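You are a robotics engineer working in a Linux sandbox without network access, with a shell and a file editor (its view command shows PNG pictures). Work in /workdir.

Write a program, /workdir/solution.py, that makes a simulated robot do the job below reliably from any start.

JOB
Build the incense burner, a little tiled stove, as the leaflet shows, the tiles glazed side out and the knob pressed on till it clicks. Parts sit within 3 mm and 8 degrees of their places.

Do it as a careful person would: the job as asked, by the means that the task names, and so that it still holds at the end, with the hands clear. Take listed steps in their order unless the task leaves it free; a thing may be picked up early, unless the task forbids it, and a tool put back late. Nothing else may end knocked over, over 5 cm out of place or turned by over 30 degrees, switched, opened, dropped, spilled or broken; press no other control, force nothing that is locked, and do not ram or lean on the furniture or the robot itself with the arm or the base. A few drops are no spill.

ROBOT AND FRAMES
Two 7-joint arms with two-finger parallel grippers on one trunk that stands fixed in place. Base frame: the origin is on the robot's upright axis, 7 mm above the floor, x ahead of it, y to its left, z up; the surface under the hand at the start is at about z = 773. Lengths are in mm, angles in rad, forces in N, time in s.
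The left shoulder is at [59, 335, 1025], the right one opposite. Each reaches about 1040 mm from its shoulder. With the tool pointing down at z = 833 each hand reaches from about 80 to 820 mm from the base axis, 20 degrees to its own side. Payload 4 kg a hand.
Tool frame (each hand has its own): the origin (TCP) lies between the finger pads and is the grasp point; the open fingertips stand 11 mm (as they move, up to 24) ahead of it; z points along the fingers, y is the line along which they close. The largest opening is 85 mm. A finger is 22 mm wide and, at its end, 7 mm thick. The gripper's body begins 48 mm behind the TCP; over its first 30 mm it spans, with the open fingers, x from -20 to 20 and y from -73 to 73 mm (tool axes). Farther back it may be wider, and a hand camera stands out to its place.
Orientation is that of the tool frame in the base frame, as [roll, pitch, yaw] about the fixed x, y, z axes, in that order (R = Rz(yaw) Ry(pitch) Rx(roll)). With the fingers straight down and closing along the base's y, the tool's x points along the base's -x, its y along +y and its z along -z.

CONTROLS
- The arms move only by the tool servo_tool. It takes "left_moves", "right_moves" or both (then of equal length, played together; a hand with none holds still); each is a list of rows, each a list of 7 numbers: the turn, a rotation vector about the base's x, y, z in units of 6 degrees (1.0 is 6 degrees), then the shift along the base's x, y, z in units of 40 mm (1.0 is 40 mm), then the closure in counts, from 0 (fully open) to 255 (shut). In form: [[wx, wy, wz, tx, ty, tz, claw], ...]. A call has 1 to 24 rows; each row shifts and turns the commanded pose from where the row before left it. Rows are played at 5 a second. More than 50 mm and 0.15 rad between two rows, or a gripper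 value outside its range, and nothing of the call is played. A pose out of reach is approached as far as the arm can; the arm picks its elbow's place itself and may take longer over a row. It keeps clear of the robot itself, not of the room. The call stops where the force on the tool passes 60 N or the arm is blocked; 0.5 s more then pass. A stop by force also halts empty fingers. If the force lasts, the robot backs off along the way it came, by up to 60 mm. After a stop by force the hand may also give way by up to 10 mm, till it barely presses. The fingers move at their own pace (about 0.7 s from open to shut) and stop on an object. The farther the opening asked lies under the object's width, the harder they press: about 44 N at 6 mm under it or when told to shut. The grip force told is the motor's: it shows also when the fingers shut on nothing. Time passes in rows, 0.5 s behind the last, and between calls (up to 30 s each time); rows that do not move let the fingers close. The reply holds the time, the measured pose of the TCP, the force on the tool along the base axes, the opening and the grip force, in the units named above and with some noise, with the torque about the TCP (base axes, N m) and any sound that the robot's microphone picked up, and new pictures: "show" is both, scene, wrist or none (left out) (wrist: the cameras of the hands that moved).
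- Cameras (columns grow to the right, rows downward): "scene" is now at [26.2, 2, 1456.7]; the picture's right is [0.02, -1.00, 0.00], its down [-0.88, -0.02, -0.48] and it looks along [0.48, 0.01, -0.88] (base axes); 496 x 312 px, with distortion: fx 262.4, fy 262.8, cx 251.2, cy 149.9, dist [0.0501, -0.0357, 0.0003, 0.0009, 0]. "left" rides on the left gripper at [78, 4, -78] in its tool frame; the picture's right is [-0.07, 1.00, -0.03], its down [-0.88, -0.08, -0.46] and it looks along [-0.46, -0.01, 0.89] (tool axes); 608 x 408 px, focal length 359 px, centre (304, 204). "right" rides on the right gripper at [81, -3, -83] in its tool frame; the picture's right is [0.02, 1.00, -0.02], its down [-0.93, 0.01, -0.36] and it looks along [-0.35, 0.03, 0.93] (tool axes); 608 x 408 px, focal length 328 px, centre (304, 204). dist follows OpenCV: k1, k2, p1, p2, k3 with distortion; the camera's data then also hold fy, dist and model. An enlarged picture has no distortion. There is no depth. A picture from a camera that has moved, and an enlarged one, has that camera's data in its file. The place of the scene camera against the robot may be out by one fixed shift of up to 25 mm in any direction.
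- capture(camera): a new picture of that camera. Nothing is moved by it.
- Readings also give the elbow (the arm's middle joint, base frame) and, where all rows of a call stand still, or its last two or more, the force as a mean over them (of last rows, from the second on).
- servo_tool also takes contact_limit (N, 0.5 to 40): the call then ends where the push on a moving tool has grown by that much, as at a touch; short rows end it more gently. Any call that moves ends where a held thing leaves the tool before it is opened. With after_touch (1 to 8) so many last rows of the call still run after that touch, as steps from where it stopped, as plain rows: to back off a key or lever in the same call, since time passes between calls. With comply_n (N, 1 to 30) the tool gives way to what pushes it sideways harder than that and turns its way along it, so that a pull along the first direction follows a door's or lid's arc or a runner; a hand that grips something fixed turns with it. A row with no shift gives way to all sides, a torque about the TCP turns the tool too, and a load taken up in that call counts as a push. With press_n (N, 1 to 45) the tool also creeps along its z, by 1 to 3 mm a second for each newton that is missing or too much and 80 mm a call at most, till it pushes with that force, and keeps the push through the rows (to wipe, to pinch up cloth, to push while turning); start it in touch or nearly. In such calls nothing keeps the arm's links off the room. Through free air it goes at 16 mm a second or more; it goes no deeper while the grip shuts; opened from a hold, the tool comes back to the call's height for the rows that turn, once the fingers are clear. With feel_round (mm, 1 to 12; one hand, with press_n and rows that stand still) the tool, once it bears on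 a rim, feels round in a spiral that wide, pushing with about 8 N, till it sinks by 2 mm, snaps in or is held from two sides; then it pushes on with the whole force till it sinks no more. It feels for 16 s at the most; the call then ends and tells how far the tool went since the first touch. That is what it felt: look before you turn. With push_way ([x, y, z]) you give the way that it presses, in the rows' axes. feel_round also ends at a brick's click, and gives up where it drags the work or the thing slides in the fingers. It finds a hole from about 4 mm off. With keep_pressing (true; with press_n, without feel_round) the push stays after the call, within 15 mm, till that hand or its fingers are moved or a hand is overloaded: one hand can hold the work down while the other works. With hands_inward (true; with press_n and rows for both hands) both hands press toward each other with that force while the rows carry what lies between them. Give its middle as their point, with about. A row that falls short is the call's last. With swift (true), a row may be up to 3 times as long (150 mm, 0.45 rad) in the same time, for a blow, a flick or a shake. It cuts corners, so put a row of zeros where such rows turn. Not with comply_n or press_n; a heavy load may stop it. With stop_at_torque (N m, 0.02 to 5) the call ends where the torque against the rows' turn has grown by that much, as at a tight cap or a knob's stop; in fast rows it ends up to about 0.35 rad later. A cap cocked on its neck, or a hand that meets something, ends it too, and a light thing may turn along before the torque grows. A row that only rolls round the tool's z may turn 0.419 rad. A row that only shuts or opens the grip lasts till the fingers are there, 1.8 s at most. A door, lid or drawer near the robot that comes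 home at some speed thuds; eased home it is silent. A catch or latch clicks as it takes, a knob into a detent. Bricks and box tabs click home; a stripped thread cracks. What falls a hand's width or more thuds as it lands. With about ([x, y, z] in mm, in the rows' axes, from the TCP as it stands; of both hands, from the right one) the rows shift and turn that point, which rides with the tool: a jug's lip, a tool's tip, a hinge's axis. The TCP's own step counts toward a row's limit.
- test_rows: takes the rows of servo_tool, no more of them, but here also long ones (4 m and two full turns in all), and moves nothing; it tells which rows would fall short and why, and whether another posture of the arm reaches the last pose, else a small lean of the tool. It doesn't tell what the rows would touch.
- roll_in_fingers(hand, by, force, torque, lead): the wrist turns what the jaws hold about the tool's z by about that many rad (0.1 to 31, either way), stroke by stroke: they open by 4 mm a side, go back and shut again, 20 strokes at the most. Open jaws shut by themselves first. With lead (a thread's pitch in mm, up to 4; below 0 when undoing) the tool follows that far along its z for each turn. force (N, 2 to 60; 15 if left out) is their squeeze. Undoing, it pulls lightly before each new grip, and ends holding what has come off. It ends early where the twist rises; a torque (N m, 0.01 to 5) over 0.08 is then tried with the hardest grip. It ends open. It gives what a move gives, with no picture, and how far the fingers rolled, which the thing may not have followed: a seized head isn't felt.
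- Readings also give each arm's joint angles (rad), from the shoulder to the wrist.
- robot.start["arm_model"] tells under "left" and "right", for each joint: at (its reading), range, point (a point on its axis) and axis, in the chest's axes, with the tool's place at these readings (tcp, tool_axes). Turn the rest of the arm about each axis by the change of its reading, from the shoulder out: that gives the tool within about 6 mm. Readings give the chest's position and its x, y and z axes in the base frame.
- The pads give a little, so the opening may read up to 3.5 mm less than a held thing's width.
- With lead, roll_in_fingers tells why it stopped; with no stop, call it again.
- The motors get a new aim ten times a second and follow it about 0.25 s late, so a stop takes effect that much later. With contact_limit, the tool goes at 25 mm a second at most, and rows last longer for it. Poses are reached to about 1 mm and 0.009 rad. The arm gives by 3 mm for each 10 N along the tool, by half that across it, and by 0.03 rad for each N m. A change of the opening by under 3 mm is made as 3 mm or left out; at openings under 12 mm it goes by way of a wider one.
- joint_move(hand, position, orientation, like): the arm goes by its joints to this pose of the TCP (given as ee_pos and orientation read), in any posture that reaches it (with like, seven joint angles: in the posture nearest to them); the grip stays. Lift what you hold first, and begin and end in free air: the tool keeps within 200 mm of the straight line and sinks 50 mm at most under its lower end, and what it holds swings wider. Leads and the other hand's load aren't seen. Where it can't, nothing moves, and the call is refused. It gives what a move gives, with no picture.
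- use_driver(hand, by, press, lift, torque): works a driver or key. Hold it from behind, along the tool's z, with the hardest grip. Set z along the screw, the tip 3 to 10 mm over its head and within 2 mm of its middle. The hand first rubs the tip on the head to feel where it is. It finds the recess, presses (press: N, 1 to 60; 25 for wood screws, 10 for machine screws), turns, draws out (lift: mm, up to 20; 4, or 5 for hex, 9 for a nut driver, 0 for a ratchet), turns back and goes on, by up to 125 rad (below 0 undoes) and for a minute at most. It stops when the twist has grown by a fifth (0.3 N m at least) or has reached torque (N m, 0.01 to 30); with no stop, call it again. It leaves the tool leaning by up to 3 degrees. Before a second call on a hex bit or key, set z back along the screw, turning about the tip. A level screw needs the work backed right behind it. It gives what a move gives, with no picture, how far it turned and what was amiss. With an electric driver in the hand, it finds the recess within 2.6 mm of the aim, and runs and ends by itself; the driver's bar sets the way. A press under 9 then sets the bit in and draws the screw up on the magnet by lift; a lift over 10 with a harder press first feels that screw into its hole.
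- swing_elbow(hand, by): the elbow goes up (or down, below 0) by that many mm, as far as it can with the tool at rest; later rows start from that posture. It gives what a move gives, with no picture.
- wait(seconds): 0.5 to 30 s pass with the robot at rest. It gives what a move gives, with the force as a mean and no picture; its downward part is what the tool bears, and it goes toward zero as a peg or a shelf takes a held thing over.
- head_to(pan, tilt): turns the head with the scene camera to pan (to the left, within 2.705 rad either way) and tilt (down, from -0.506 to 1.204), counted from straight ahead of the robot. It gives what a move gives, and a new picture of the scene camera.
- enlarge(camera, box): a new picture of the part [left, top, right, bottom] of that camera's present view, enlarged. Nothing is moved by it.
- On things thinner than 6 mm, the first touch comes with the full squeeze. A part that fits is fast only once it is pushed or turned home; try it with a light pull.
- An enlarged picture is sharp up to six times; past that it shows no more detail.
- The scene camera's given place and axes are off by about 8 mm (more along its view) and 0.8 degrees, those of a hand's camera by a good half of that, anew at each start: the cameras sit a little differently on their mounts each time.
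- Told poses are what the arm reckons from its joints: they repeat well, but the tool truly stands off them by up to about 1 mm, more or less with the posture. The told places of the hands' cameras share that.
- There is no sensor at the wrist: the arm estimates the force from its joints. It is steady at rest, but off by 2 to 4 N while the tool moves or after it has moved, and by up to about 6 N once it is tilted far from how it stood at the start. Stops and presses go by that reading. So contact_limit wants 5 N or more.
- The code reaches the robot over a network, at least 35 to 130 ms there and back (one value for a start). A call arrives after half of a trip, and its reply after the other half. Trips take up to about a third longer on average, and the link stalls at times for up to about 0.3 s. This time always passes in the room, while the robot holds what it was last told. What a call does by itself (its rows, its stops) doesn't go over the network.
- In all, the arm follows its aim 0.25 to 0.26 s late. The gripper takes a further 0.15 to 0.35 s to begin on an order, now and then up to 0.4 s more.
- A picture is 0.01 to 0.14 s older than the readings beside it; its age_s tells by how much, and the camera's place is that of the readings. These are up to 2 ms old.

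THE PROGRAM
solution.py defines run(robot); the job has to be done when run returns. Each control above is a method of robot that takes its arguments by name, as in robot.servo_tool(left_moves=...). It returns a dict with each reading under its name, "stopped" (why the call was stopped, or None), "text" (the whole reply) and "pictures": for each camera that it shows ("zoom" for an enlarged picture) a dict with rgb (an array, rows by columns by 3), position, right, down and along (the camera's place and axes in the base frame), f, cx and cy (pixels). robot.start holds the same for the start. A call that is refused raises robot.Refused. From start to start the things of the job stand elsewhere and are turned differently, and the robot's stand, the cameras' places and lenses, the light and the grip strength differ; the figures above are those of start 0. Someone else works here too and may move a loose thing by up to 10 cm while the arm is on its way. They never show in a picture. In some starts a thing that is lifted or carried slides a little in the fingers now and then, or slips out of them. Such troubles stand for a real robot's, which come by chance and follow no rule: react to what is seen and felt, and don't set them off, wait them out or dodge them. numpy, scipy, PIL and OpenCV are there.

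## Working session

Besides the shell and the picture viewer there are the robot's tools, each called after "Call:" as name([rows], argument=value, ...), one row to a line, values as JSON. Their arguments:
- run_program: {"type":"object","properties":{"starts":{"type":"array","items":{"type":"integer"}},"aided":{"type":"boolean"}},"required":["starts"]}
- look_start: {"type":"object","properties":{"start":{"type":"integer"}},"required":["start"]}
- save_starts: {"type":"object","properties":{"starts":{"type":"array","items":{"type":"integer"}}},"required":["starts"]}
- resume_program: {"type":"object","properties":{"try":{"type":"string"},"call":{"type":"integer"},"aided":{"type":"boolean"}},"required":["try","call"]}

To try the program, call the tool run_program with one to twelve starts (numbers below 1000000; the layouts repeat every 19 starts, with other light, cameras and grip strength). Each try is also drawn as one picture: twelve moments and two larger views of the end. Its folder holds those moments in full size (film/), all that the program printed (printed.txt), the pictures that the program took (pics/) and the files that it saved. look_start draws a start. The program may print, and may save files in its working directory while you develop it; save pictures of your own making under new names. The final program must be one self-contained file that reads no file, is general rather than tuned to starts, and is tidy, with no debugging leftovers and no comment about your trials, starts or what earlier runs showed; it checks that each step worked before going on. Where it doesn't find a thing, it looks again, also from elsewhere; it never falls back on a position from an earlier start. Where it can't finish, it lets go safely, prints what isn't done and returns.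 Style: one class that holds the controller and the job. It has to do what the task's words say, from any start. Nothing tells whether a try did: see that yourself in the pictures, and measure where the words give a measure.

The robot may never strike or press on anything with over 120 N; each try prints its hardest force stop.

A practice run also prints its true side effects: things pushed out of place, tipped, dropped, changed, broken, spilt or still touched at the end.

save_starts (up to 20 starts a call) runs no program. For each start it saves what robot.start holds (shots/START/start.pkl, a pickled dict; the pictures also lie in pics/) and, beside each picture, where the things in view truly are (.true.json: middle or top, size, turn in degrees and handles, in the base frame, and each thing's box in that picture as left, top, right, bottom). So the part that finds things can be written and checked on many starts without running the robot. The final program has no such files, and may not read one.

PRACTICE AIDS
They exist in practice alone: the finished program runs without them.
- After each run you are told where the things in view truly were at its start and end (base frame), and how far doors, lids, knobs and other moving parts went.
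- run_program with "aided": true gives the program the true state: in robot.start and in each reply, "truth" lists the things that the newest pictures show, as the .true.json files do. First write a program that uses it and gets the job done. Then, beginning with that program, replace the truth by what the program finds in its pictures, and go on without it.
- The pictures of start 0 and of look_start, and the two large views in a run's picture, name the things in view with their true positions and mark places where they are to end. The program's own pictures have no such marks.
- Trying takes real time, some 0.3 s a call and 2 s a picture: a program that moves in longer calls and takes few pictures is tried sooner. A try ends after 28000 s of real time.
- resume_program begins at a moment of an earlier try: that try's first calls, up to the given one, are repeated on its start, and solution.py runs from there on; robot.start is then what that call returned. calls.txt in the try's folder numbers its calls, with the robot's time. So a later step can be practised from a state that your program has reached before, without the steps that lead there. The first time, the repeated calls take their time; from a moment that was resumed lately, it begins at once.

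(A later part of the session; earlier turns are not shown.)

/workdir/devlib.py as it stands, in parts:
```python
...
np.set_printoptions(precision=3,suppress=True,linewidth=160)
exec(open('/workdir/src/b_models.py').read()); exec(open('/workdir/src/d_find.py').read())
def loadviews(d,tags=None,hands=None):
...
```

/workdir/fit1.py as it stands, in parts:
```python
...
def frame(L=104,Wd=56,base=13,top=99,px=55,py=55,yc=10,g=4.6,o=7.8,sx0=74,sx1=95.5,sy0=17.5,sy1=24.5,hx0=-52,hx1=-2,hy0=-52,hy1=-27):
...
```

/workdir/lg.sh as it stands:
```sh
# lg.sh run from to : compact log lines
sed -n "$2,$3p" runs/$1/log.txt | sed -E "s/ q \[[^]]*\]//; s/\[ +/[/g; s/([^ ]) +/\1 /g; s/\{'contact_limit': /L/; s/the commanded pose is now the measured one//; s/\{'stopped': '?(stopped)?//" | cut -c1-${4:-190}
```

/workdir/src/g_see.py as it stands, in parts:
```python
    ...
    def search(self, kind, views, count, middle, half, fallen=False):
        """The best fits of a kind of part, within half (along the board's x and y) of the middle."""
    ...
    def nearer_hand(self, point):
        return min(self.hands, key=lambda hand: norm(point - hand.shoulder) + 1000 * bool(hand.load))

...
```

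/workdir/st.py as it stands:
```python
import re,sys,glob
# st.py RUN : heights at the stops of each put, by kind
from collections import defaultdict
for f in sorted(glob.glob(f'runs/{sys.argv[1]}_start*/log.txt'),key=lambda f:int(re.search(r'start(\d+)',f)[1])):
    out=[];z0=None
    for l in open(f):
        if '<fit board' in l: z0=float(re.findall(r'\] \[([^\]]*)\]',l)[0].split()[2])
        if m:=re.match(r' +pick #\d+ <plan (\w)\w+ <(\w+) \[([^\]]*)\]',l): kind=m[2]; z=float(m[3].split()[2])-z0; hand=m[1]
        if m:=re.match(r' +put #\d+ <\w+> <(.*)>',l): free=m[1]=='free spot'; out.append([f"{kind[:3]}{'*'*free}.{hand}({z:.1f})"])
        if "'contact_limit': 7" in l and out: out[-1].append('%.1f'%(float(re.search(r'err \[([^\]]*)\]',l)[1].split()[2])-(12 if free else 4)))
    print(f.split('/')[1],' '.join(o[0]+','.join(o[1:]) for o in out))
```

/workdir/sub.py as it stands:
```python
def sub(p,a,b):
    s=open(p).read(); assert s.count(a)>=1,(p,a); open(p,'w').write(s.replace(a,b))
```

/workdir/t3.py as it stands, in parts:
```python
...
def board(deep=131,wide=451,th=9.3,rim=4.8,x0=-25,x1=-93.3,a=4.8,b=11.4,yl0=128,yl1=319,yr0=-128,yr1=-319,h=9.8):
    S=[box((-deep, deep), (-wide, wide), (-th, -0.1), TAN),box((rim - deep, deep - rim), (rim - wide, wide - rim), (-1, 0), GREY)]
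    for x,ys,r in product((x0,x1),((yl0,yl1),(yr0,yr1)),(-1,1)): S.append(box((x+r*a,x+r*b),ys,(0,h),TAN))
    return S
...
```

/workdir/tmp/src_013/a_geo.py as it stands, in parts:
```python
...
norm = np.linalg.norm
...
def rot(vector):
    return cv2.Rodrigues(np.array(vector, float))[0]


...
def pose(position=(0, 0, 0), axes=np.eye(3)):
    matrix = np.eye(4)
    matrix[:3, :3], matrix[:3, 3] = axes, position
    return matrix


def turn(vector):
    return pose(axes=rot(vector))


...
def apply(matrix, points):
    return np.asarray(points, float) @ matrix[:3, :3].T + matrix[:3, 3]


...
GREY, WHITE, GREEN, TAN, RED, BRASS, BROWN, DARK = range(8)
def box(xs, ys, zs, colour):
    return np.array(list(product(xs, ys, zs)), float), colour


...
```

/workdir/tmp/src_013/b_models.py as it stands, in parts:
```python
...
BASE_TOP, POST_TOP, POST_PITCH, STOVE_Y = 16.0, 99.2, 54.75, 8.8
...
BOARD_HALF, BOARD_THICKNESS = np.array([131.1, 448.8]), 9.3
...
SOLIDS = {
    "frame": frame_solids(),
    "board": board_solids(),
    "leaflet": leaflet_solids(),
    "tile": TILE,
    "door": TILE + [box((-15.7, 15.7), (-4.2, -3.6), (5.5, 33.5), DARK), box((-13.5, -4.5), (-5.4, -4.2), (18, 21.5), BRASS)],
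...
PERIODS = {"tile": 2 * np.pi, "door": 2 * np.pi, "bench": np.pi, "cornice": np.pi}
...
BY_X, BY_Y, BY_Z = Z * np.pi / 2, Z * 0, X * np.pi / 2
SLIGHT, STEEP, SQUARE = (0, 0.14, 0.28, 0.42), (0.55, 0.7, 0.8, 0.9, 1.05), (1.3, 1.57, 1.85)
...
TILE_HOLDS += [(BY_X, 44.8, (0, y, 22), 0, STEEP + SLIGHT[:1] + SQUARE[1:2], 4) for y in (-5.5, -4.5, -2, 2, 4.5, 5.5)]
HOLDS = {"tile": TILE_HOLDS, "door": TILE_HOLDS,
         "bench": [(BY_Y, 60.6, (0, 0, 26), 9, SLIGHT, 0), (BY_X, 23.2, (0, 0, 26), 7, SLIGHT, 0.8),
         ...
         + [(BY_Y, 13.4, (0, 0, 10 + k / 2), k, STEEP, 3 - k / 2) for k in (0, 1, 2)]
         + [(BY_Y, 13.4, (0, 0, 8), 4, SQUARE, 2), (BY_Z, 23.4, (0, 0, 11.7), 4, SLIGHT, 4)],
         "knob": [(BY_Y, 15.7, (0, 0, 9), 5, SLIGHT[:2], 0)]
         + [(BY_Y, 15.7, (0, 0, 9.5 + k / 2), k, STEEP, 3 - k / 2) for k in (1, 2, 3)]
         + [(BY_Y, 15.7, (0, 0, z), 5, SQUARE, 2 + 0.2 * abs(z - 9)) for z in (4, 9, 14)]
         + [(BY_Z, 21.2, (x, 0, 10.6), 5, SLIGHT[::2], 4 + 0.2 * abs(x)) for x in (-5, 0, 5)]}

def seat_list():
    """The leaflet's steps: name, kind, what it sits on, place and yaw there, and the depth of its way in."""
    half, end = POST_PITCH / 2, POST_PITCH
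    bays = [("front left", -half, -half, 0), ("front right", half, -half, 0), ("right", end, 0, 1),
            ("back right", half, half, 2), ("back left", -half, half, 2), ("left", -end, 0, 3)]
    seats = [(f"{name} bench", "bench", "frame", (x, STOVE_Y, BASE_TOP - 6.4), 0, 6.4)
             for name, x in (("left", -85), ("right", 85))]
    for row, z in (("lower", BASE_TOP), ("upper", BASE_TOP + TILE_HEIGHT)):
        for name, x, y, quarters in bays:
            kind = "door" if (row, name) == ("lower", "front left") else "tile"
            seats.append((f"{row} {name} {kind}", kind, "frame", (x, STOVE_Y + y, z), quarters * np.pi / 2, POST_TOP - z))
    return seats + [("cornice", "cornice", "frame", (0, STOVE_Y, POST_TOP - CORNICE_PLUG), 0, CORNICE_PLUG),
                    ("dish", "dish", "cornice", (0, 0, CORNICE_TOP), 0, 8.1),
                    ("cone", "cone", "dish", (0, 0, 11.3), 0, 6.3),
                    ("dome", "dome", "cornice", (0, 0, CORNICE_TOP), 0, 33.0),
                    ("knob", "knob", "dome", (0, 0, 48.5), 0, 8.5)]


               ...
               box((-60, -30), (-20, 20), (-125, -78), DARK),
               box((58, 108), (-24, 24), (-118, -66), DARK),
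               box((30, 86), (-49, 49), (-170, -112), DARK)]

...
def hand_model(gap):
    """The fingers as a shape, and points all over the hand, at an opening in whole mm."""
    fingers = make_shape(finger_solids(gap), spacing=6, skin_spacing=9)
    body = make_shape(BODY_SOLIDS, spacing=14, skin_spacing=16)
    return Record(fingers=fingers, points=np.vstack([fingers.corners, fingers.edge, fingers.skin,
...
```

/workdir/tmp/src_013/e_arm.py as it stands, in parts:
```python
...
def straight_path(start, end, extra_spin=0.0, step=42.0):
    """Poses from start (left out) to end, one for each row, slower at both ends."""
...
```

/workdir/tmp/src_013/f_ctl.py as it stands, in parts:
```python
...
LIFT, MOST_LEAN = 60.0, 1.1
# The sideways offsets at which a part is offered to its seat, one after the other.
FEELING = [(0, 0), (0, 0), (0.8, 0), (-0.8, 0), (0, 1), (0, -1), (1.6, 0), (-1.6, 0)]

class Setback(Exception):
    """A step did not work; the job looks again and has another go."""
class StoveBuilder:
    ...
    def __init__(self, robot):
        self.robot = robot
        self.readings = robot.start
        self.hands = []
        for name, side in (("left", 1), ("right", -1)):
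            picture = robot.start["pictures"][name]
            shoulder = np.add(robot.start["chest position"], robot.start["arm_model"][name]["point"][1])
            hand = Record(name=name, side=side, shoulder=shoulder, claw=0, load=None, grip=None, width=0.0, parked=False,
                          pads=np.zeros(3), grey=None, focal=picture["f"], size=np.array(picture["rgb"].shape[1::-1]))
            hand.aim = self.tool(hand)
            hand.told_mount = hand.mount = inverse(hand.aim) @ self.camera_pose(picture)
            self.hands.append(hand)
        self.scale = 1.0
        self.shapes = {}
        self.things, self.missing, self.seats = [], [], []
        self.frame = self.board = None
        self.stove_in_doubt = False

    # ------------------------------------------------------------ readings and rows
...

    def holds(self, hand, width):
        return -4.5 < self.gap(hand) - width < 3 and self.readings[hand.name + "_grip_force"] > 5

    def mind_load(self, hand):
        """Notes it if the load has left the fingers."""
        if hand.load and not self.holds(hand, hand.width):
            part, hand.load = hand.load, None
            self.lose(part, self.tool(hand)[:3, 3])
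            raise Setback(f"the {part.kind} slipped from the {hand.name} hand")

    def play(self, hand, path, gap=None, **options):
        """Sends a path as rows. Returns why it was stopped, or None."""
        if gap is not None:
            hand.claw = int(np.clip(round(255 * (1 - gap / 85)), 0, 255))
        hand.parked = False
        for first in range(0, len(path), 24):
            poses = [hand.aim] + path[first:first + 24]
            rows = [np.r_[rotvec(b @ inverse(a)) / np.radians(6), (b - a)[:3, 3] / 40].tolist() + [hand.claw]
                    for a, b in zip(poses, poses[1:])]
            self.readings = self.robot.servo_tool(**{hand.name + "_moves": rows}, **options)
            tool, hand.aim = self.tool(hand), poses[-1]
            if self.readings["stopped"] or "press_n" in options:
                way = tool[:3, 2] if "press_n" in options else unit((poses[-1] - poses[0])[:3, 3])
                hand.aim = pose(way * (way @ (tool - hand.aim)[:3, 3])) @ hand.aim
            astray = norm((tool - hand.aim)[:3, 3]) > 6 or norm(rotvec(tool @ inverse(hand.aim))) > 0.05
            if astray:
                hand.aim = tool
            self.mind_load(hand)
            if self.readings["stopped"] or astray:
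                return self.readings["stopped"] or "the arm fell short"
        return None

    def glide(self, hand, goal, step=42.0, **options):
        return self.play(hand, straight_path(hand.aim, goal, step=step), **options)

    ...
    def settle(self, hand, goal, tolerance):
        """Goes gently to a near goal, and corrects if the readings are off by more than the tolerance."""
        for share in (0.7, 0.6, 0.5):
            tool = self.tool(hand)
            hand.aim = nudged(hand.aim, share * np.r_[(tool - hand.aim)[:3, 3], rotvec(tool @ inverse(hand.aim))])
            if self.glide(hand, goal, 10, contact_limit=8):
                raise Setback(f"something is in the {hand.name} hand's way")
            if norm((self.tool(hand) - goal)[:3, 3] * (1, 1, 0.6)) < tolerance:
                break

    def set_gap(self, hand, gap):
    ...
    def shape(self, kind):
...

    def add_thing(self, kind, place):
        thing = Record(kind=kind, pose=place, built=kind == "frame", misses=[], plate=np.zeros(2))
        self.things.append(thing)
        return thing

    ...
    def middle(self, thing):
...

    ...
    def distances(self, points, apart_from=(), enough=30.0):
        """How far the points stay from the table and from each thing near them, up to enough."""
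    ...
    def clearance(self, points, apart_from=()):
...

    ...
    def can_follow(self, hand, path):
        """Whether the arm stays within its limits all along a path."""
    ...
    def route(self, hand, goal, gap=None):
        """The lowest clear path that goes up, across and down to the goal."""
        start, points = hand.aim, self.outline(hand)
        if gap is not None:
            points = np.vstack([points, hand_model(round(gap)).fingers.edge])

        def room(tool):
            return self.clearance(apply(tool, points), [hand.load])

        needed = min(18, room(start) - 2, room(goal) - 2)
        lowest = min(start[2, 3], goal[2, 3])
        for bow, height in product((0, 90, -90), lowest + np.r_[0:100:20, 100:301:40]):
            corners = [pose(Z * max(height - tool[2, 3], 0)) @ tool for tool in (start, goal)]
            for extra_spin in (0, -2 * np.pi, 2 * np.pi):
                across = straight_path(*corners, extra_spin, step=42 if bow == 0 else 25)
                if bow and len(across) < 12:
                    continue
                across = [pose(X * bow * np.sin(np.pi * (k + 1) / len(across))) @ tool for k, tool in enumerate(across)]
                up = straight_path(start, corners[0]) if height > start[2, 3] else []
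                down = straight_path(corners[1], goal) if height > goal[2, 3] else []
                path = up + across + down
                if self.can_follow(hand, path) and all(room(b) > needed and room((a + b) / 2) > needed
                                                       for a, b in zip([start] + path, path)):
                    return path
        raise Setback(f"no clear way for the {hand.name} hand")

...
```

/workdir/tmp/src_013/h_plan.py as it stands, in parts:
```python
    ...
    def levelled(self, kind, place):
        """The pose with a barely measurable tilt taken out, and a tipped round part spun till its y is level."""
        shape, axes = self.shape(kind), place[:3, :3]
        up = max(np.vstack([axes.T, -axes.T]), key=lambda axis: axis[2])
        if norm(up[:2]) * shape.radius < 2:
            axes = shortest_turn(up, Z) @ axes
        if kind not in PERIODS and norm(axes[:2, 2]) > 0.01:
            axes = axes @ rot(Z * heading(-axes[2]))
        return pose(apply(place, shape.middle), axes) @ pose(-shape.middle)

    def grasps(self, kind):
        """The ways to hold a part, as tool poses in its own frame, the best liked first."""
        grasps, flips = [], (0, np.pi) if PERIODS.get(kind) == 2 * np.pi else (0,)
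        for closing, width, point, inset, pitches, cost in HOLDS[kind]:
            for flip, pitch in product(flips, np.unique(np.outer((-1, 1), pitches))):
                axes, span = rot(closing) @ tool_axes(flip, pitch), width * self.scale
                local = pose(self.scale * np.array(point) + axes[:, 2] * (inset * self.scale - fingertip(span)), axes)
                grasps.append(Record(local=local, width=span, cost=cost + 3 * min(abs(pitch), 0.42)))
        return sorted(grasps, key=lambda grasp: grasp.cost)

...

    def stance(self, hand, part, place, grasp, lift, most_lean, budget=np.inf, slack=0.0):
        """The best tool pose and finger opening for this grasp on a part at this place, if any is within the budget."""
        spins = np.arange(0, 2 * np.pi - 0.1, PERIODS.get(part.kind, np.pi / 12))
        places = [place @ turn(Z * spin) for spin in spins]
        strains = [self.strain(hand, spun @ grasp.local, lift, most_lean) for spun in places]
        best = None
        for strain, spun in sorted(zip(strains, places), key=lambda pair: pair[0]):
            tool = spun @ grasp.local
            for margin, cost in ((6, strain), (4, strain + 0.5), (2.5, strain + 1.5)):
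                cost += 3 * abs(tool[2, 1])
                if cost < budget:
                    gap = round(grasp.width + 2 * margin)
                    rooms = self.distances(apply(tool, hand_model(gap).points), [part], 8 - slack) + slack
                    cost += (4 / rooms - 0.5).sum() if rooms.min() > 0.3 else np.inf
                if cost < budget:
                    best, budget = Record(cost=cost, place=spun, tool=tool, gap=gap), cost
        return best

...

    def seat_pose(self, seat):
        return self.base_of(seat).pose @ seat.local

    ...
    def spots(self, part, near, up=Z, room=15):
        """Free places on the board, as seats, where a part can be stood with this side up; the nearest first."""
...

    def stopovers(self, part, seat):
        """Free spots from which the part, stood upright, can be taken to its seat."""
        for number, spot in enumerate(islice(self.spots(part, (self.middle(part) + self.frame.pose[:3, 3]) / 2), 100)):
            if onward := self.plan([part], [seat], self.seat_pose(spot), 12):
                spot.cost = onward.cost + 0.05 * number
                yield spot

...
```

```bash
cd /workdir; python st.py 013 2>&1 | cut -c1-230 | head -40; grep -h "press_n" runs/013_start*/log.txt | sed -E "s/ q \[[^]]*\]//; s/\[ +/[/g; s/([^ ]) +/\1 /g" | cut -c1-220
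```

```text
013_start0 ben.r(-1.5)-0.3 ben.l(-1.0)5.4,1.0 doo.l(0.8)-0.9 til.r(0.2)78.5,78.1,78.6,78.1,78.9,77.6,79.4,78.2 til*.r(0.2)-1.4 til.r(0.1)-0.0 til.r(1.0)78.3,77.2,77.4,76.8,77.4,77.1,78.2,-4.0 til.l(0.4)-0.1 til.l(-0.4)-1.0 til.l(-
013_start1 ben.r(-1.7)3.5,3.4,4.3,3.4,4.6,-0.6 ben.l(0.2)1.6 doo.r(0.7)-0.7 til.r(0.8)1.1 til.l(0.4)-0.3 til.l(1.3)0.7 til.r(2.0)2.1,1.1 til.r(0.2)0.2 til.r(0.2)-0.1 til.r(0.4)0.5 til.l(-0.5)-0.4 til.l(1.0)-1.1 til.l(0.7)-0.6 til.
013_start2 ben.r(-0.1)0.7 ben.l(-0.5)0.3 doo.l(1.6)1.2 til.r(0.8)0.4 til.l(1.0)0.5 til.l(0.5)-0.1 til.r(0.5)1.0 til.r(-0.2)-0.6 til.r(0.4)0.1 til.r(0.3)-1.0 til.r(0.9)-0.0 til.l(1.0)0.3 til.r(0.6)-0.1 til.r(1.2)0.3 cor.l(-0.1)-0.1
013_start3 ben.r(-0.9)0.7 ben.l(1.6)6.7,6.8,2.5,7.1,7.0,7.7,2.7,7.1 ben*.l(1.6)1.3 ben.r(0.0)1.0 doo.r(0.4)0.6 til.r(0.5)-0.0 til.l(0.3)0.2 til.r(0.4)0.3 til.r(0.5)-0.4 til.r(-1.2)-1.2 til.r(0.2)-0.7 til.r(0.2)-0.9 til.l(-1.1)-1.7
013_start4 ben.l(-0.0)1.6 ben.l(-0.5)5.8,1.3 doo.l(-0.3)-1.0 til.r(0.3)-0.0 til.r(-0.1)0.0 til.l(0.8)0.4 til.l(0.7)0.8 til.l(0.3)-0.2 til.l(0.4)-0.5 til.l(1.6)0.0 til.r(0.7)0.4 til.l(0.8)-0.3 til.l(0.6)-0.7 til.l(1.0)5.1,0.7 cor.l
013_start5 ben.r(-0.1)3.9,0.6 ben.l(-3.3)2.9,7.6,3.6,8.7,6.8,3.3,7.2,7.3 ben*.l(-3.3)1.7 ben.r(-0.1)3.4,3.0,2.7,7.3,3.0,6.7,8.1,3.6 ben*.r(-0.1)1.0 ben.r(-0.1)0.9 doo.r(1.8)1.1 til.r(2.0)1.3 til.l(0.6)0.4 til.r(0.3)-0.6 til.l(0.6)
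013_start6 ben.r(-0.7)0.7 ben.r(-1.5)0.6 doo.l(-0.1)-0.8 til.l(0.2)0.5 til.l(0.4)0.1 til.r(1.2)1.2 til.r(1.5)-1.0 til.r(0.2)-0.2 til.l(0.2)0.2 til.r(-0.1)-1.1 til.r(1.2)1.2 til.r(0.2)-0.0 til.r(0.6)0.5 til.l(0.3)-0.4 cor.l(-0.6)0.
013_start7 
013_start8 ben.r(-8.3)0.9 ben.l(0.3)1.7 doo.l(0.9)0.7 til.r(0.7)1.3 til.r(0.3)-0.6 til.r(0.3)-0.1 til.r(2.7)2.7 til.l(0.5)0.9 til.r(0.7)0.1 til.r(0.4)-0.8 til.r(0.9)0.5 til.l(0.8)0.3 til.r(0.7)0.1 til.l(0.4)-0.3 cor.l(0.1)0.4 dis.
   . r #607 10 [486.05 11.53 969.4 ] err [0.55 0.67 -0.9 ] F [-1.9, 0.3, 15.5] gap 16.0 43.4 t 920.7 {'press_n': 15, 'push_way': [0, 0, -1]} {'heard': 'snap'}
   . r #608 10 [486.06 11.54 968.49] err [0.54 0.66 -0.09] F [-3.4, -1.9, 27.0] gap 16.0 43.5 t 923.3 {'press_n': 28, 'push_way': [0, 0, -1]} 
   . r #609 10 [486.06 11.54 968.39] err [0.74 1.46 -5.69] F [-6.8, -4.6, 41.6] gap 16.0 44.1 t 925.8 {'press_n': 42, 'push_way': [0, 0, -1]} 
   . l #494 10 [534.57 85.36 982.1 ] err [0.33 -1.46 -1.1 ] F [-1.3, -0.5, 15.9] gap 16.1 38.2 t 807.4 {'press_n': 15, 'push_way': [0, 0, -1]} {'heard': 'snap'}
   . l #495 10 [534.59 85.35 980.99] err [1.71 -2.35 -0.39] F [-2.8, 0.1, 28.5] gap 16.1 38.0 t 810.0 {'press_n': 28, 'push_way': [0, 0, -1]} 
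   . l #496 10 [534.6 85.35 980.55] err [1.8 -2.55 -4.65] F [-4.2, -0.1, 42.6] gap 16.1 37.8 t 812.5 {'press_n': 42, 'push_way': [0, 0, -1]} 
   . l #465 10 [482.91 24.43 965.8 ] err [0.39 -0.63 -0.1 ] F [-3.4, 1.5, 14.4] gap 16.0 90.8 t 800.5 {'press_n': 15, 'push_way': [0, 0, -1]} 
   . l #466 10 [482.91 24.42 965.7 ] err [0.59 -0.92 0.1 ] F [-4.2, 4.1, 29.0] gap 16.0 90.5 t 803.1 {'press_n': 28, 'push_way': [0, 0, -1]} 
   . l #467 10 [482.91 24.42 965.79] err [0.89 -1.72 -0.19] F [-6.2, 6.8, 42.0] gap 16.0 90.6 t 805.7 {'press_n': 42, 'push_way': [0, 0, -1]} 
   . l #534 10 [400.67 74.28 976.8 ] err [-0.07 -0.48 -1.2 ] F [-1.9, 2.8, 13.9] gap 16.1 24.4 t 871.3 {'press_n': 15, 'push_way': [0, 0, -1]} {'heard': 'snap'}
   . l #535 10 [400.68 74.28 975.6 ] err [0.42 -0.68 -2.8 ] F [-3.0, 3.8, 26.7] gap 16.1 24.9 t 873.9 {'press_n': 28, 'push_way': [0, 0, -1]} 
   . l #536 10 [400.71 74.27 972.79] err [0.59 -0.77 -2.19] F [-4.7, 6.2, 40.6] gap 16.1 24.6 t 876.5 {'press_n': 42, 'push_way': [0, 0, -1]} 
   . l #484 10 [516.5 145.26 975.4 ] err [0.2 -0.36 -1.3 ] F [-0.5, 3.4, 15.1] gap 15.7 44.4 t 814.9 {'press_n': 15, 'push_way': [0, 0, -1]} {'heard': 'snap'}
   . l #485 10 [516.5 145.26 974.1 ] err [0.7 -0.66 -0.1 ] F [-2.6, 4.4, 27.2] gap 15.7 45.0 t 817.5 {'press_n': 28, 'push_way': [0, 0, -1]} 
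   . l #486 10 [516.5 145.26 973.99] err [2. -1.16 -4.99] F [-6.7, 4.9, 42.5] gap 15.7 45.2 t 820.1 {'press_n': 42, 'push_way': [0, 0, -1]} 
   . l #718 10 [574.57 48.48 964.1 ] err [0.63 -0.58 -1.3 ] F [-1.7, 0.8, 15.0] gap 15.1 93.6 t 1159.4 {'press_n': 15, 'push_way': [0, 0, -1]} {'heard': 'snap'}
   . l #719 10 [574.57 48.48 962.8 ] err [1.03 -0.98 -0.1 ] F [-4.4, 3.6, 29.0] gap 15.1 94.0 t 1161.9 {'press_n': 28, 'push_way': [0, 0, -1]} 
   . l #720 10 [574.57 48.48 962.69] err [1.73 -1.68 -0.09] F [-5.0, 5.0, 41.9] gap 15.1 93.7 t 1164.5 {'press_n': 42, 'push_way': [0, 0, -1]} 
```

```bash
cd /workdir; ls runs | tr '\n' ' '; echo; grep -l "left the tool" runs/*/log.txt runs/*/printed.txt 2>/dev/null; grep -h "slipped\|thud" runs/01[0-9]*/log.txt | cut -c1-250 | head; sed -n '/^def slide_scores/,/^def open_sight/p' src/d_find.py
```

```text
002_start1 003_start0 004_start0 005_start0 006_start0 006_start1 006_start2 006_start3 006_start4 006_start5 006_start6 006_start7 006_start8 007_start0 008_start8 009_start0 009_start1 009_start2 009_start3 009_start4 009_start5 009_start6 009_start7 009_start8 010_start3 011_start0 011_start1 011_start2 011_start3 011_start4 011_start5 011_start6 011_start7 011_start8 012_start0 012_start4 013_start0 013_start1 013_start2 013_start3 013_start4 013_start5 013_start6 013_start7 013_start8 
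runs/012_start4/log.txt
runs/013_start5/log.txt
runs/013_start6/log.txt
runs/012_start4/printed.txt
runs/013_start6/printed.txt
   . r #647 33 [446.04  64.32 837.55] err [-0.14 -0.52 26.25] F [0.5, -0.8, 0.8] gap 0.0 66.9 q [ 0.4  0.9 -0.9  1.4  0.7  1.2  1.8] t 1016.0  {'stopped': 'stopped in row 8 (right hand): the held thing left the tool; the commanded pose is now the mea
  !! put the knob slipped from the right hand
 !! fill the knob slipped from the right hand
def slide_scores(view, shape, to_camera, screens, way, offsets):
    """How well a shape's edges and their colours show (0 to 1) when it is shifted this way by each offset.

    Edges count by how far such a shift moves them in the picture.
    """
    scores = []
    for number, offset in enumerate(offsets):
        shifted = pose(way * offset) @ to_camera
        if number % 4 == 0:
            index = visible_edges(view, shape, shifted, screens, 0.75)
        where, across = edge_pixels(view, shape, shifted, index)
        weight = (unit(edge_pixels(view, shape, pose(way) @ shifted, index)[0] - where) * across).sum(1) ** 2
        colour = look_up(view, np.array([where + 4 * across, where - 4 * across]), shape.edge_colour[index]).max(0)
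        scores.append(weight @ (edge_strength(view, where, 2 * across) * (0.2 + 0.8 * colour)) / (weight.sum() + 3))
    return np.array(scores)


def open_sight(view, solids):
```

```bash
cd /workdir; for r in 012_start4 013_start5 013_start6; do n=$(grep -n "left the tool" runs/$r/log.txt | head -1 | cut -d: -f1); echo == $r; sh lg.sh $r $((n-4)) $((n+3)) 260; done
```

```text
== 012_start4
 . l #552 1 [514.32 304.58 853.1 ] err [-0.92 0.32 -0.6 ] F [2.8, 2.5, -1.1] gap 7.7 45.0 t 661.1 
 . l #553 1 [514.32 304.58 853.1 ] err [-0.72 0.42 0.4 ] F [2.3, 1.8, -1.8] gap 7.7 44.5 t 661.9 
lose #554 <tile [357.62 435.56 792.51] z[-0. -0. 1.] y-88.5> [516.5 303.9 858.7]
 . l #554 1 [514.32 304.58 853.1 ] err [2.18 -0.68 5.6 ] F [1.1, 2.8, 2.2] gap 0.0 30.5 t 662.7 
 . l #556 10 [394.2 526.6 1054.7] err [95.8 -178.4 -162.4] F [0.8, 2.2, -1.2] gap 0.0 32.1 t 664.8  in row 3 (left hand): the held thing left the tool; ', 'stopped in row 3 (left hand)': 'the held thing left the tool; the commanded pose is now the measured one
 . r #558 1 [391.5 -535.3 1054.7] err [1.1 -0.7 1. ] F [0.7, 1.1, -1.8] gap 19.2 0.1 t 666.7 
== 013_start5
   . r #644 1 [632.17 -376.65 802.89] err [-0.47 -2.95 4.61] F [-6.3, -4.6, 15.4] gap 21.2 93.4 t 1006.9 
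   . r #645 5 [632.17 -376.65 862.89] err [0.03 -0.05 -4.09] F [-1.0, -1.0, 0.5] gap 21.2 93.6 t 1008.4 
 put #645 <right> <free spot>
  lose #647 <knob [634.19 -365.57 782.92] z[-0.58 -0.81 -0. ] y144.4> [445.9 63.8 863.8]
   . r #647 33 [446.04 64.32 837.55] err [-0.14 -0.52 26.25] F [0.5, -0.8, 0.8] gap 0.0 66.9 t 1016.0  in row 8 (right hand): the held thing left the tool; ', 'heard': 'thud', 'stopped in row 8 (right hand)': 'the held thing left the tool; the commanded pose i
  !! put the knob slipped from the right hand
 !! fill the knob slipped from the right hand
recover #647
== 013_start6
fill #520 <knob knob>
 detour #520 [<knob [441.45 -230.61 787.93] z[-0.03 1. -0. ] y-177.4>] <knob knob>
 = detour <plan left <knob [441.45 -230.61 787.93] z[-0.03 1. -0. ] y-177.4> to free spot cost 8.6 w16.0 gap28 [19. 0. 22.07] z[-0.87 0. -0.5 ] y180.0> 9.2s
 pick #520 <plan left <knob [441.45 -230.61 787.93] z[-0.03 1. -0. ] y-177.4> to free spot cost 8.6 w16.0 gap28 [19. 0. 22.07] z[-0.87 0. -0.5 ] y180.0>
   . l #521 7 [439.71 -178.72 858.97] err [-6.81 60.92 39.03] F [-1.7, 1.1, 1.6] gap 17.9 0.0 t 872.3  in row 4 (left hand): the held thing left the tool; ', 'stops so far': '1, the hardest at 60 N', 'stopped in row 4 (left hand)': 'the held thing left the too
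  !! pick the left hand did not arrive: stopped in row 4 (left hand): the held thing left the tool; 
 !! fill the left hand did not arrive: stopped in row 4 (left hand): the held thing left the tool; 
 . l #523 29 [389.2 535.1 1054.7] err [-0.8 0. 0.1] F [1.0, -0.4, 0.3] gap 28.5 0.0 t 879.3 {'stops so far': '1, the hardest at 60 N'}
```

```bash
cd /workdir; grep -oh "'heard': '[^']*'" runs/*/log.txt | sort | uniq -c; cat > t26.py <<'E'
import re,glob,numpy as np
np.set_printoptions(precision=1,suppress=True)
R=[]
for f in sorted(glob.glob('runs/013*/log.txt')):
    ctx=''
    for i,l in enumerate(open(f)):
        if l.strip().startswith(('pick','put')): ctx=l.split()[0]
        if "'contact_limit': 8" in l:
            e=np.array(re.search(r'err \[([^\]]*)\]',l).group(1).split(),float); F=eval(re.search(r'F (\[[^\]]*\])',l).group(1))
            R.append((f[9:15],i+1,ctx,e,F,'stopped' in l))
E=np.array([r[3] for r in R]); print(len(E),np.percentile(abs(E),[50,90,99],axis=0))
for r in R:
    if np.linalg.norm(r[3])>2.2 or r[5] or np.linalg.norm(r[4])>7.5: print(*r)
E
python t26.py
```

```text
      6 'heard': 'snap'
      1 'heard': 'thud'
617 [[0.3 0.3 0.3]
 [0.6 0.7 0.8]
 [0.9 0.9 1.4]]
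start0 732 put [ 0.2 -0.3  2.9] [-1.7, -0.1, 4.6] False
start2 485 pick [-0.7 -0.1  1. ] [0.6, 1.4, 1.8] True
start5 762 pick [-0.6  0.1  4. ] [-2.2, -2.3, 7.9] False
start5 763 pick [-0.7  0.1  4.1] [-4.5, -1.8, 12.8] False
start5 764 pick [-0.6  0.1  4.1] [-5.3, -1.7, 15.8] False
```

```bash
cd /workdir; cat > e1.py <<'E'
from sub import sub
f='src/f_ctl.py'
sub(f,'FEELING = [(0, 0), (0, 0), (0.8, 0), (-0.8, 0), (0, 1), (0, -1), (1.6, 0), (-1.6, 0)]',
      'FEELING = [(0, 0), (0, 0), (0.9, 0), (-0.9, 0), (0, 1), (0, -1), (1.8, 0), (-1.8, 0), (0, 0)]\nSIDES = (X, -X, Y, -Y, Z, -Z)')
sub(f,'''        self.things, self.missing, self.seats = [], [], []
        self.frame = self.board = None
        self.stove_in_doubt = False
''','''        self.things, self.missing, self.seats, self.failed_grasps = [], [], [], []
        self.frame = self.board = None
        self.stove_in_doubt = self.clicked = False
''')
sub(f,'''    def holds(self, hand, width):
        return -4.5 < self.gap(hand) - width < 3 and self.readings[hand.name + "_grip_force"] > 5
''','''    def holds(self, hand, least, most=85):
        return least < self.gap(hand) < most and self.readings[hand.name + "_grip_force"] > 5
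''')
sub(f,'not self.holds(hand, hand.width):','not self.holds(hand, hand.width / 2):')
sub(f,'''            tool, hand.aim = self.tool(hand), poses[-1]
''','''            self.clicked |= any(sound in str(self.readings.get("heard")) for sound in ("snap", "click"))
            tool, hand.aim = self.tool(hand), poses[-1]
''')
sub(f,'''        """Goes gently to a near goal, and corrects if the readings are off by more than the tolerance."""
''','''        """Goes gently to a near goal, with corrections down to the tolerance. Returns whether the way was free."""
''')
sub(f,'''            if self.glide(hand, goal, 10, contact_limit=8):
                raise Setback(f"something is in the {hand.name} hand's way")
            if norm((self.tool(hand) - goal)[:3, 3] * (1, 1, 0.6)) < tolerance:
                break
''','''            touched = self.glide(hand, goal, 10, contact_limit=8)
            error = (self.tool(hand) - goal)[:3, 3]
            if touched or norm(error) > 2.4 or norm(error * (1, 1, 0.6)) < tolerance:
                break
        return norm(error) <= 2.4
''')
sub(f,'built=kind == "frame", misses=[], plate','built=kind == "frame", plate')
a=open(f).read(); i=a.index('        needed = min(18, room(start)'); j=a.index('        raise Setback(f"no clear way')
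a=a[:i]+'''        def clear(poses, needed):
            return all(room(b) > needed and room((a + b) / 2) > needed for a, b in zip(poses, poses[1:]))

        at_start, at_goal, lowest = room(start) - 2, max(room(goal) - 2, 1), min(start[2, 3], goal[2, 3])
        for needed, bow, height in product((18, 8), (0, 90, -90), lowest + np.r_[0:100:20, 100:301:40]):
            corners = [pose(Z * max(height - tool[2, 3], 0)) @ tool for tool in (start, goal)]
            for extra_spin in (0, -2 * np.pi, 2 * np.pi):
                across = straight_path(*corners, extra_spin, step=42 if bow == 0 else 25)
                if bow and len(across) < 12:
                    continue
                across = [pose(X * bow * np.sin(np.pi * (k + 1) / len(across))) @ tool for k, tool in enumerate(across)]
                up = straight_path(start, corners[0]) if height > start[2, 3] else []
                down = straight_path(corners[1], goal) if height > goal[2, 3] else []
                if (self.can_follow(hand, up + across + down) and clear(corners[:1] + across, needed)
                        and clear([start] + up, min(needed, at_start)) and clear(corners[1:] + down, min(needed, at_goal))):
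                    return up + across + down
'''+a[j:]
open(f,'w').write(a)

f='src/b_models.py'
sub(f,'(x, STOVE_Y, BASE_TOP - 6.4), 0, 6.4)','(x, STOVE_Y, BASE_TOP - 5.2), 0, 5.2)')
sub(f,'''               box((58, 108), (-24, 24), (-118, -66), DARK),
               box((30, 86), (-49, 49), (-170, -112), DARK)]''','''               box((56, 112), (-28, 28), (-122, -62), DARK),
               box((30, 90), (-52, 52), (-170, -108), DARK)]''')
sub(f,'''HOLDS = {"tile"''','''

def lying_holds(kind):
    """Holds on a round part that lies in a tight place: off its middle, end to end, or aslant."""
    holds = []
    for angle, cost in ((0, 2), (90, 4), (30, 7), (-30, 7), (60, 7), (-60, 7)):
        closing = X * np.radians(angle)
        corners = np.vstack([points for points, _ in SOLIDS[kind]]) @ rot(closing)
        for aside in (-8, -4.5, 0, 4.5, 8):
            point = rot(closing) @ ((corners.min(0) + corners.max(0)) / 2 + aside * Z)
            holds.append((closing, np.ptp(corners[:, 1]), point, 4.5, SQUARE[1:2], cost + 0.04 * aside ** 2))
    return holds


HOLDS = {"tile"''')
sub(f,'''         + [(BY_Y, 13.4, (0, 0, 8), 4, SQUARE, 2), (BY_Z, 23.4, (0, 0, 11.7), 4, SLIGHT, 4)],''',
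'''         + [(BY_Y, 13.4, (0, 0, 8), 4, SQUARE, 1.9)] + lying_holds("cone"),''')
sub(f,'''         + [(BY_Y, 15.7, (0, 0, z), 5, SQUARE, 2 + 0.2 * abs(z - 9)) for z in (4, 9, 14)]
         + [(BY_Z, 21.2, (x, 0, 10.6), 5, SLIGHT[::2], 4 + 0.2 * abs(x)) for x in (-5, 0, 5)]}''',
'''         + [(BY_Y, 15.7, (0, 0, 9), 5, SQUARE + (2.2,), 1.9)] + lying_holds("knob")}''')

f='src/h_plan.py'
sub(f,'''        """The pose with a barely measurable tilt taken out, and a tipped round part spun till its y is level."""''',
'''        """The pose without any barely measurable tilt, or gap to the board or table.

        A tipped round part is also spun till its y is level.
        """''')
sub(f,'''        return pose(apply(place, shape.middle), axes) @ pose(-shape.middle)
''','''        place = pose(apply(place, shape.middle), axes) @ pose(-shape.middle)
        height = self.corners(kind, place)[:, 2].min() - self.board.pose[2, 3]
        gap = min(height, height + self.scale * BOARD_THICKNESS, key=abs)
        return pose(-Z * gap * (abs(gap) < 3.5)) @ place
''')
sub(f,'''            for flip, pitch in product(flips, np.unique(np.outer((-1, 1), pitches))):''','''            for flip, pitch in product(flips, np.unique(np.outer((-1, 1), pitches))):''')
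a=open(f).read(); i=a.index('    def stance('); j=a.index('    def seat_pose(')
a=a[:i]+'''    def distrust(self, tool):
        """A cost for tool poses like those at which a grasp has failed."""
        return sum(8 * np.exp(-(norm((tool - failed)[:3, 3]) / 5) ** 2 - (norm(np.cross(tool[:3, 1:3].T, failed[:3, 1:3].T)) / 0.4) ** 2)
                   for failed in self.failed_grasps)

    def stance(self, hand, part, place, grasp, lift, most_lean, budget=np.inf, slack=0.0, approach=()):
        """The best tool pose and finger opening for this grasp on a part at this place, if any is within the budget.

        The hand also has to be free when it is drawn back by each length of the approach.
        """
        spins = np.arange(0, 2 * np.pi - 0.1, PERIODS.get(part.kind, np.pi / 12))
        places = [place @ turn(Z * spin) for spin in spins]
        strains = [self.strain(hand, spun @ grasp.local, lift, most_lean) for spun in places]
        best = None
        for strain, spun in sorted(zip(strains, places), key=lambda pair: pair[0]):
            if strain >= budget:
                break
            tool = spun @ grasp.local
            strain += 3 * abs(tool[2, 1]) + (self.distrust(tool) if approach else 0)
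            for margin, cost in ((6, strain), (4, strain + 0.5), (2.5, strain + 1.5)):
                gap = round(grasp.width + 2 * margin)
                points = apply(tool, hand_model(gap).points)
                if cost < budget:
                    rooms = self.distances(points, [part], 8 - slack) + slack
                    cost += (4 / rooms - 0.5).sum() if rooms.min() > 0.3 else np.inf
                if cost < budget and all(self.clearance(points - back * tool[:3, 2], [part]) > 4 for back in approach):
                    best, budget = Record(cost=cost, place=spun, tool=tool, gap=gap), cost
        return best

    def endings(self, part, seats):
        """For each grasp and hand that can put the part in one of the seats: the best such seat, and the cost."""
        for grasp, hand in product(self.grasps(part.kind), self.hands):
            best, budget = None, 30.0
            for seat in seats:
                if end := self.stance(hand, part, self.seat_pose(seat), grasp, seat.depth + 30, seat.lean, budget - seat.cost):
                    best = Record(hand=hand, grasp=grasp, seat=seat, cost=grasp.cost + seat.cost + end.cost)
                    budget = seat.cost + end.cost - 0.3
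            if best:
                yield best

    def plan(self, parts, endings, lying=None, budget=45.0):
        """The cheapest way to take one of the parts to one of the endings, or None.

        With lying, the part is taken to lie there instead of where it is. With a choice of parts
        the hand farther from the seat goes first, to leave the other one's for where it cannot reach.
        """
        best = None
        for ending in endings:
            if ending.grasp.cost >= budget:
                break
            hand, seat = ending.hand, ending.seat
            cost = ending.cost + 0.3 * (len(parts) > 1 and hand is self.nearer_hand(self.seat_pose(seat)[:3, 3]))
            for part in parts if cost < budget else ():
                place = self.levelled(part.kind, part.pose if lying is None else lying)
                if start := self.stance(hand, part, place, ending.grasp, LIFT, MOST_LEAN, budget - cost, approach=(LIFT / 2, LIFT)):
                    budget = cost + start.cost
                    best = Record(hand=hand, part=part, grasp=ending.grasp, start=start, seat=seat, cost=budget)
        return best

'''+a[j:]
i=a.index('    def stopovers(')
a=a[:i]+'''    def stopovers(self, part, endings, up, room):
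        """Free spots from which the part, put down with this side up, can be taken on to one of the endings."""
        found, near = [], (self.middle(part) + self.frame.pose[:3, 3]) / 2
        for number, spot in enumerate(islice(self.spots(part, near, up, room), 100)):
            if onward := self.plan([part], endings, self.seat_pose(spot), 18):
                spot.cost = onward.cost + 0.03 * number
                found.append(spot)
            if len(found) == 12:
                break
        return sorted(found, key=lambda spot: spot.cost)

    def detour(self, parts, seat):
        """A plan that stands a part where it can be taken to its seat, or else lays it where it can be stood up."""
        for part in sorted(parts, key=lambda part: -part.pose[2, 2]):
            standing = list(self.endings(part, self.stopovers(part, list(self.endings(part, [seat])), Z, 15)))
            plan = self.plan([part], standing)
            for up in SIDES[:4 if part.kind in PERIODS else 1]:
                if not plan or plan.cost > 13:
                    lying = self.endings(part, self.stopovers(part, standing, up, 35))
                    plan = self.plan([part], lying, budget=plan.cost if plan else 60) or plan
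            if plan:
                return plan
        raise Setback(f"no hand can take the {parts[0].kind} as it lies")
'''
open(f,'w').write(a)
E
python e1.py; sed -n '/def corners/,/^$/p' src/i_job.py
```

```text
    def corners(self, kind, place):
        return apply(place, self.shape(kind).corners)
```

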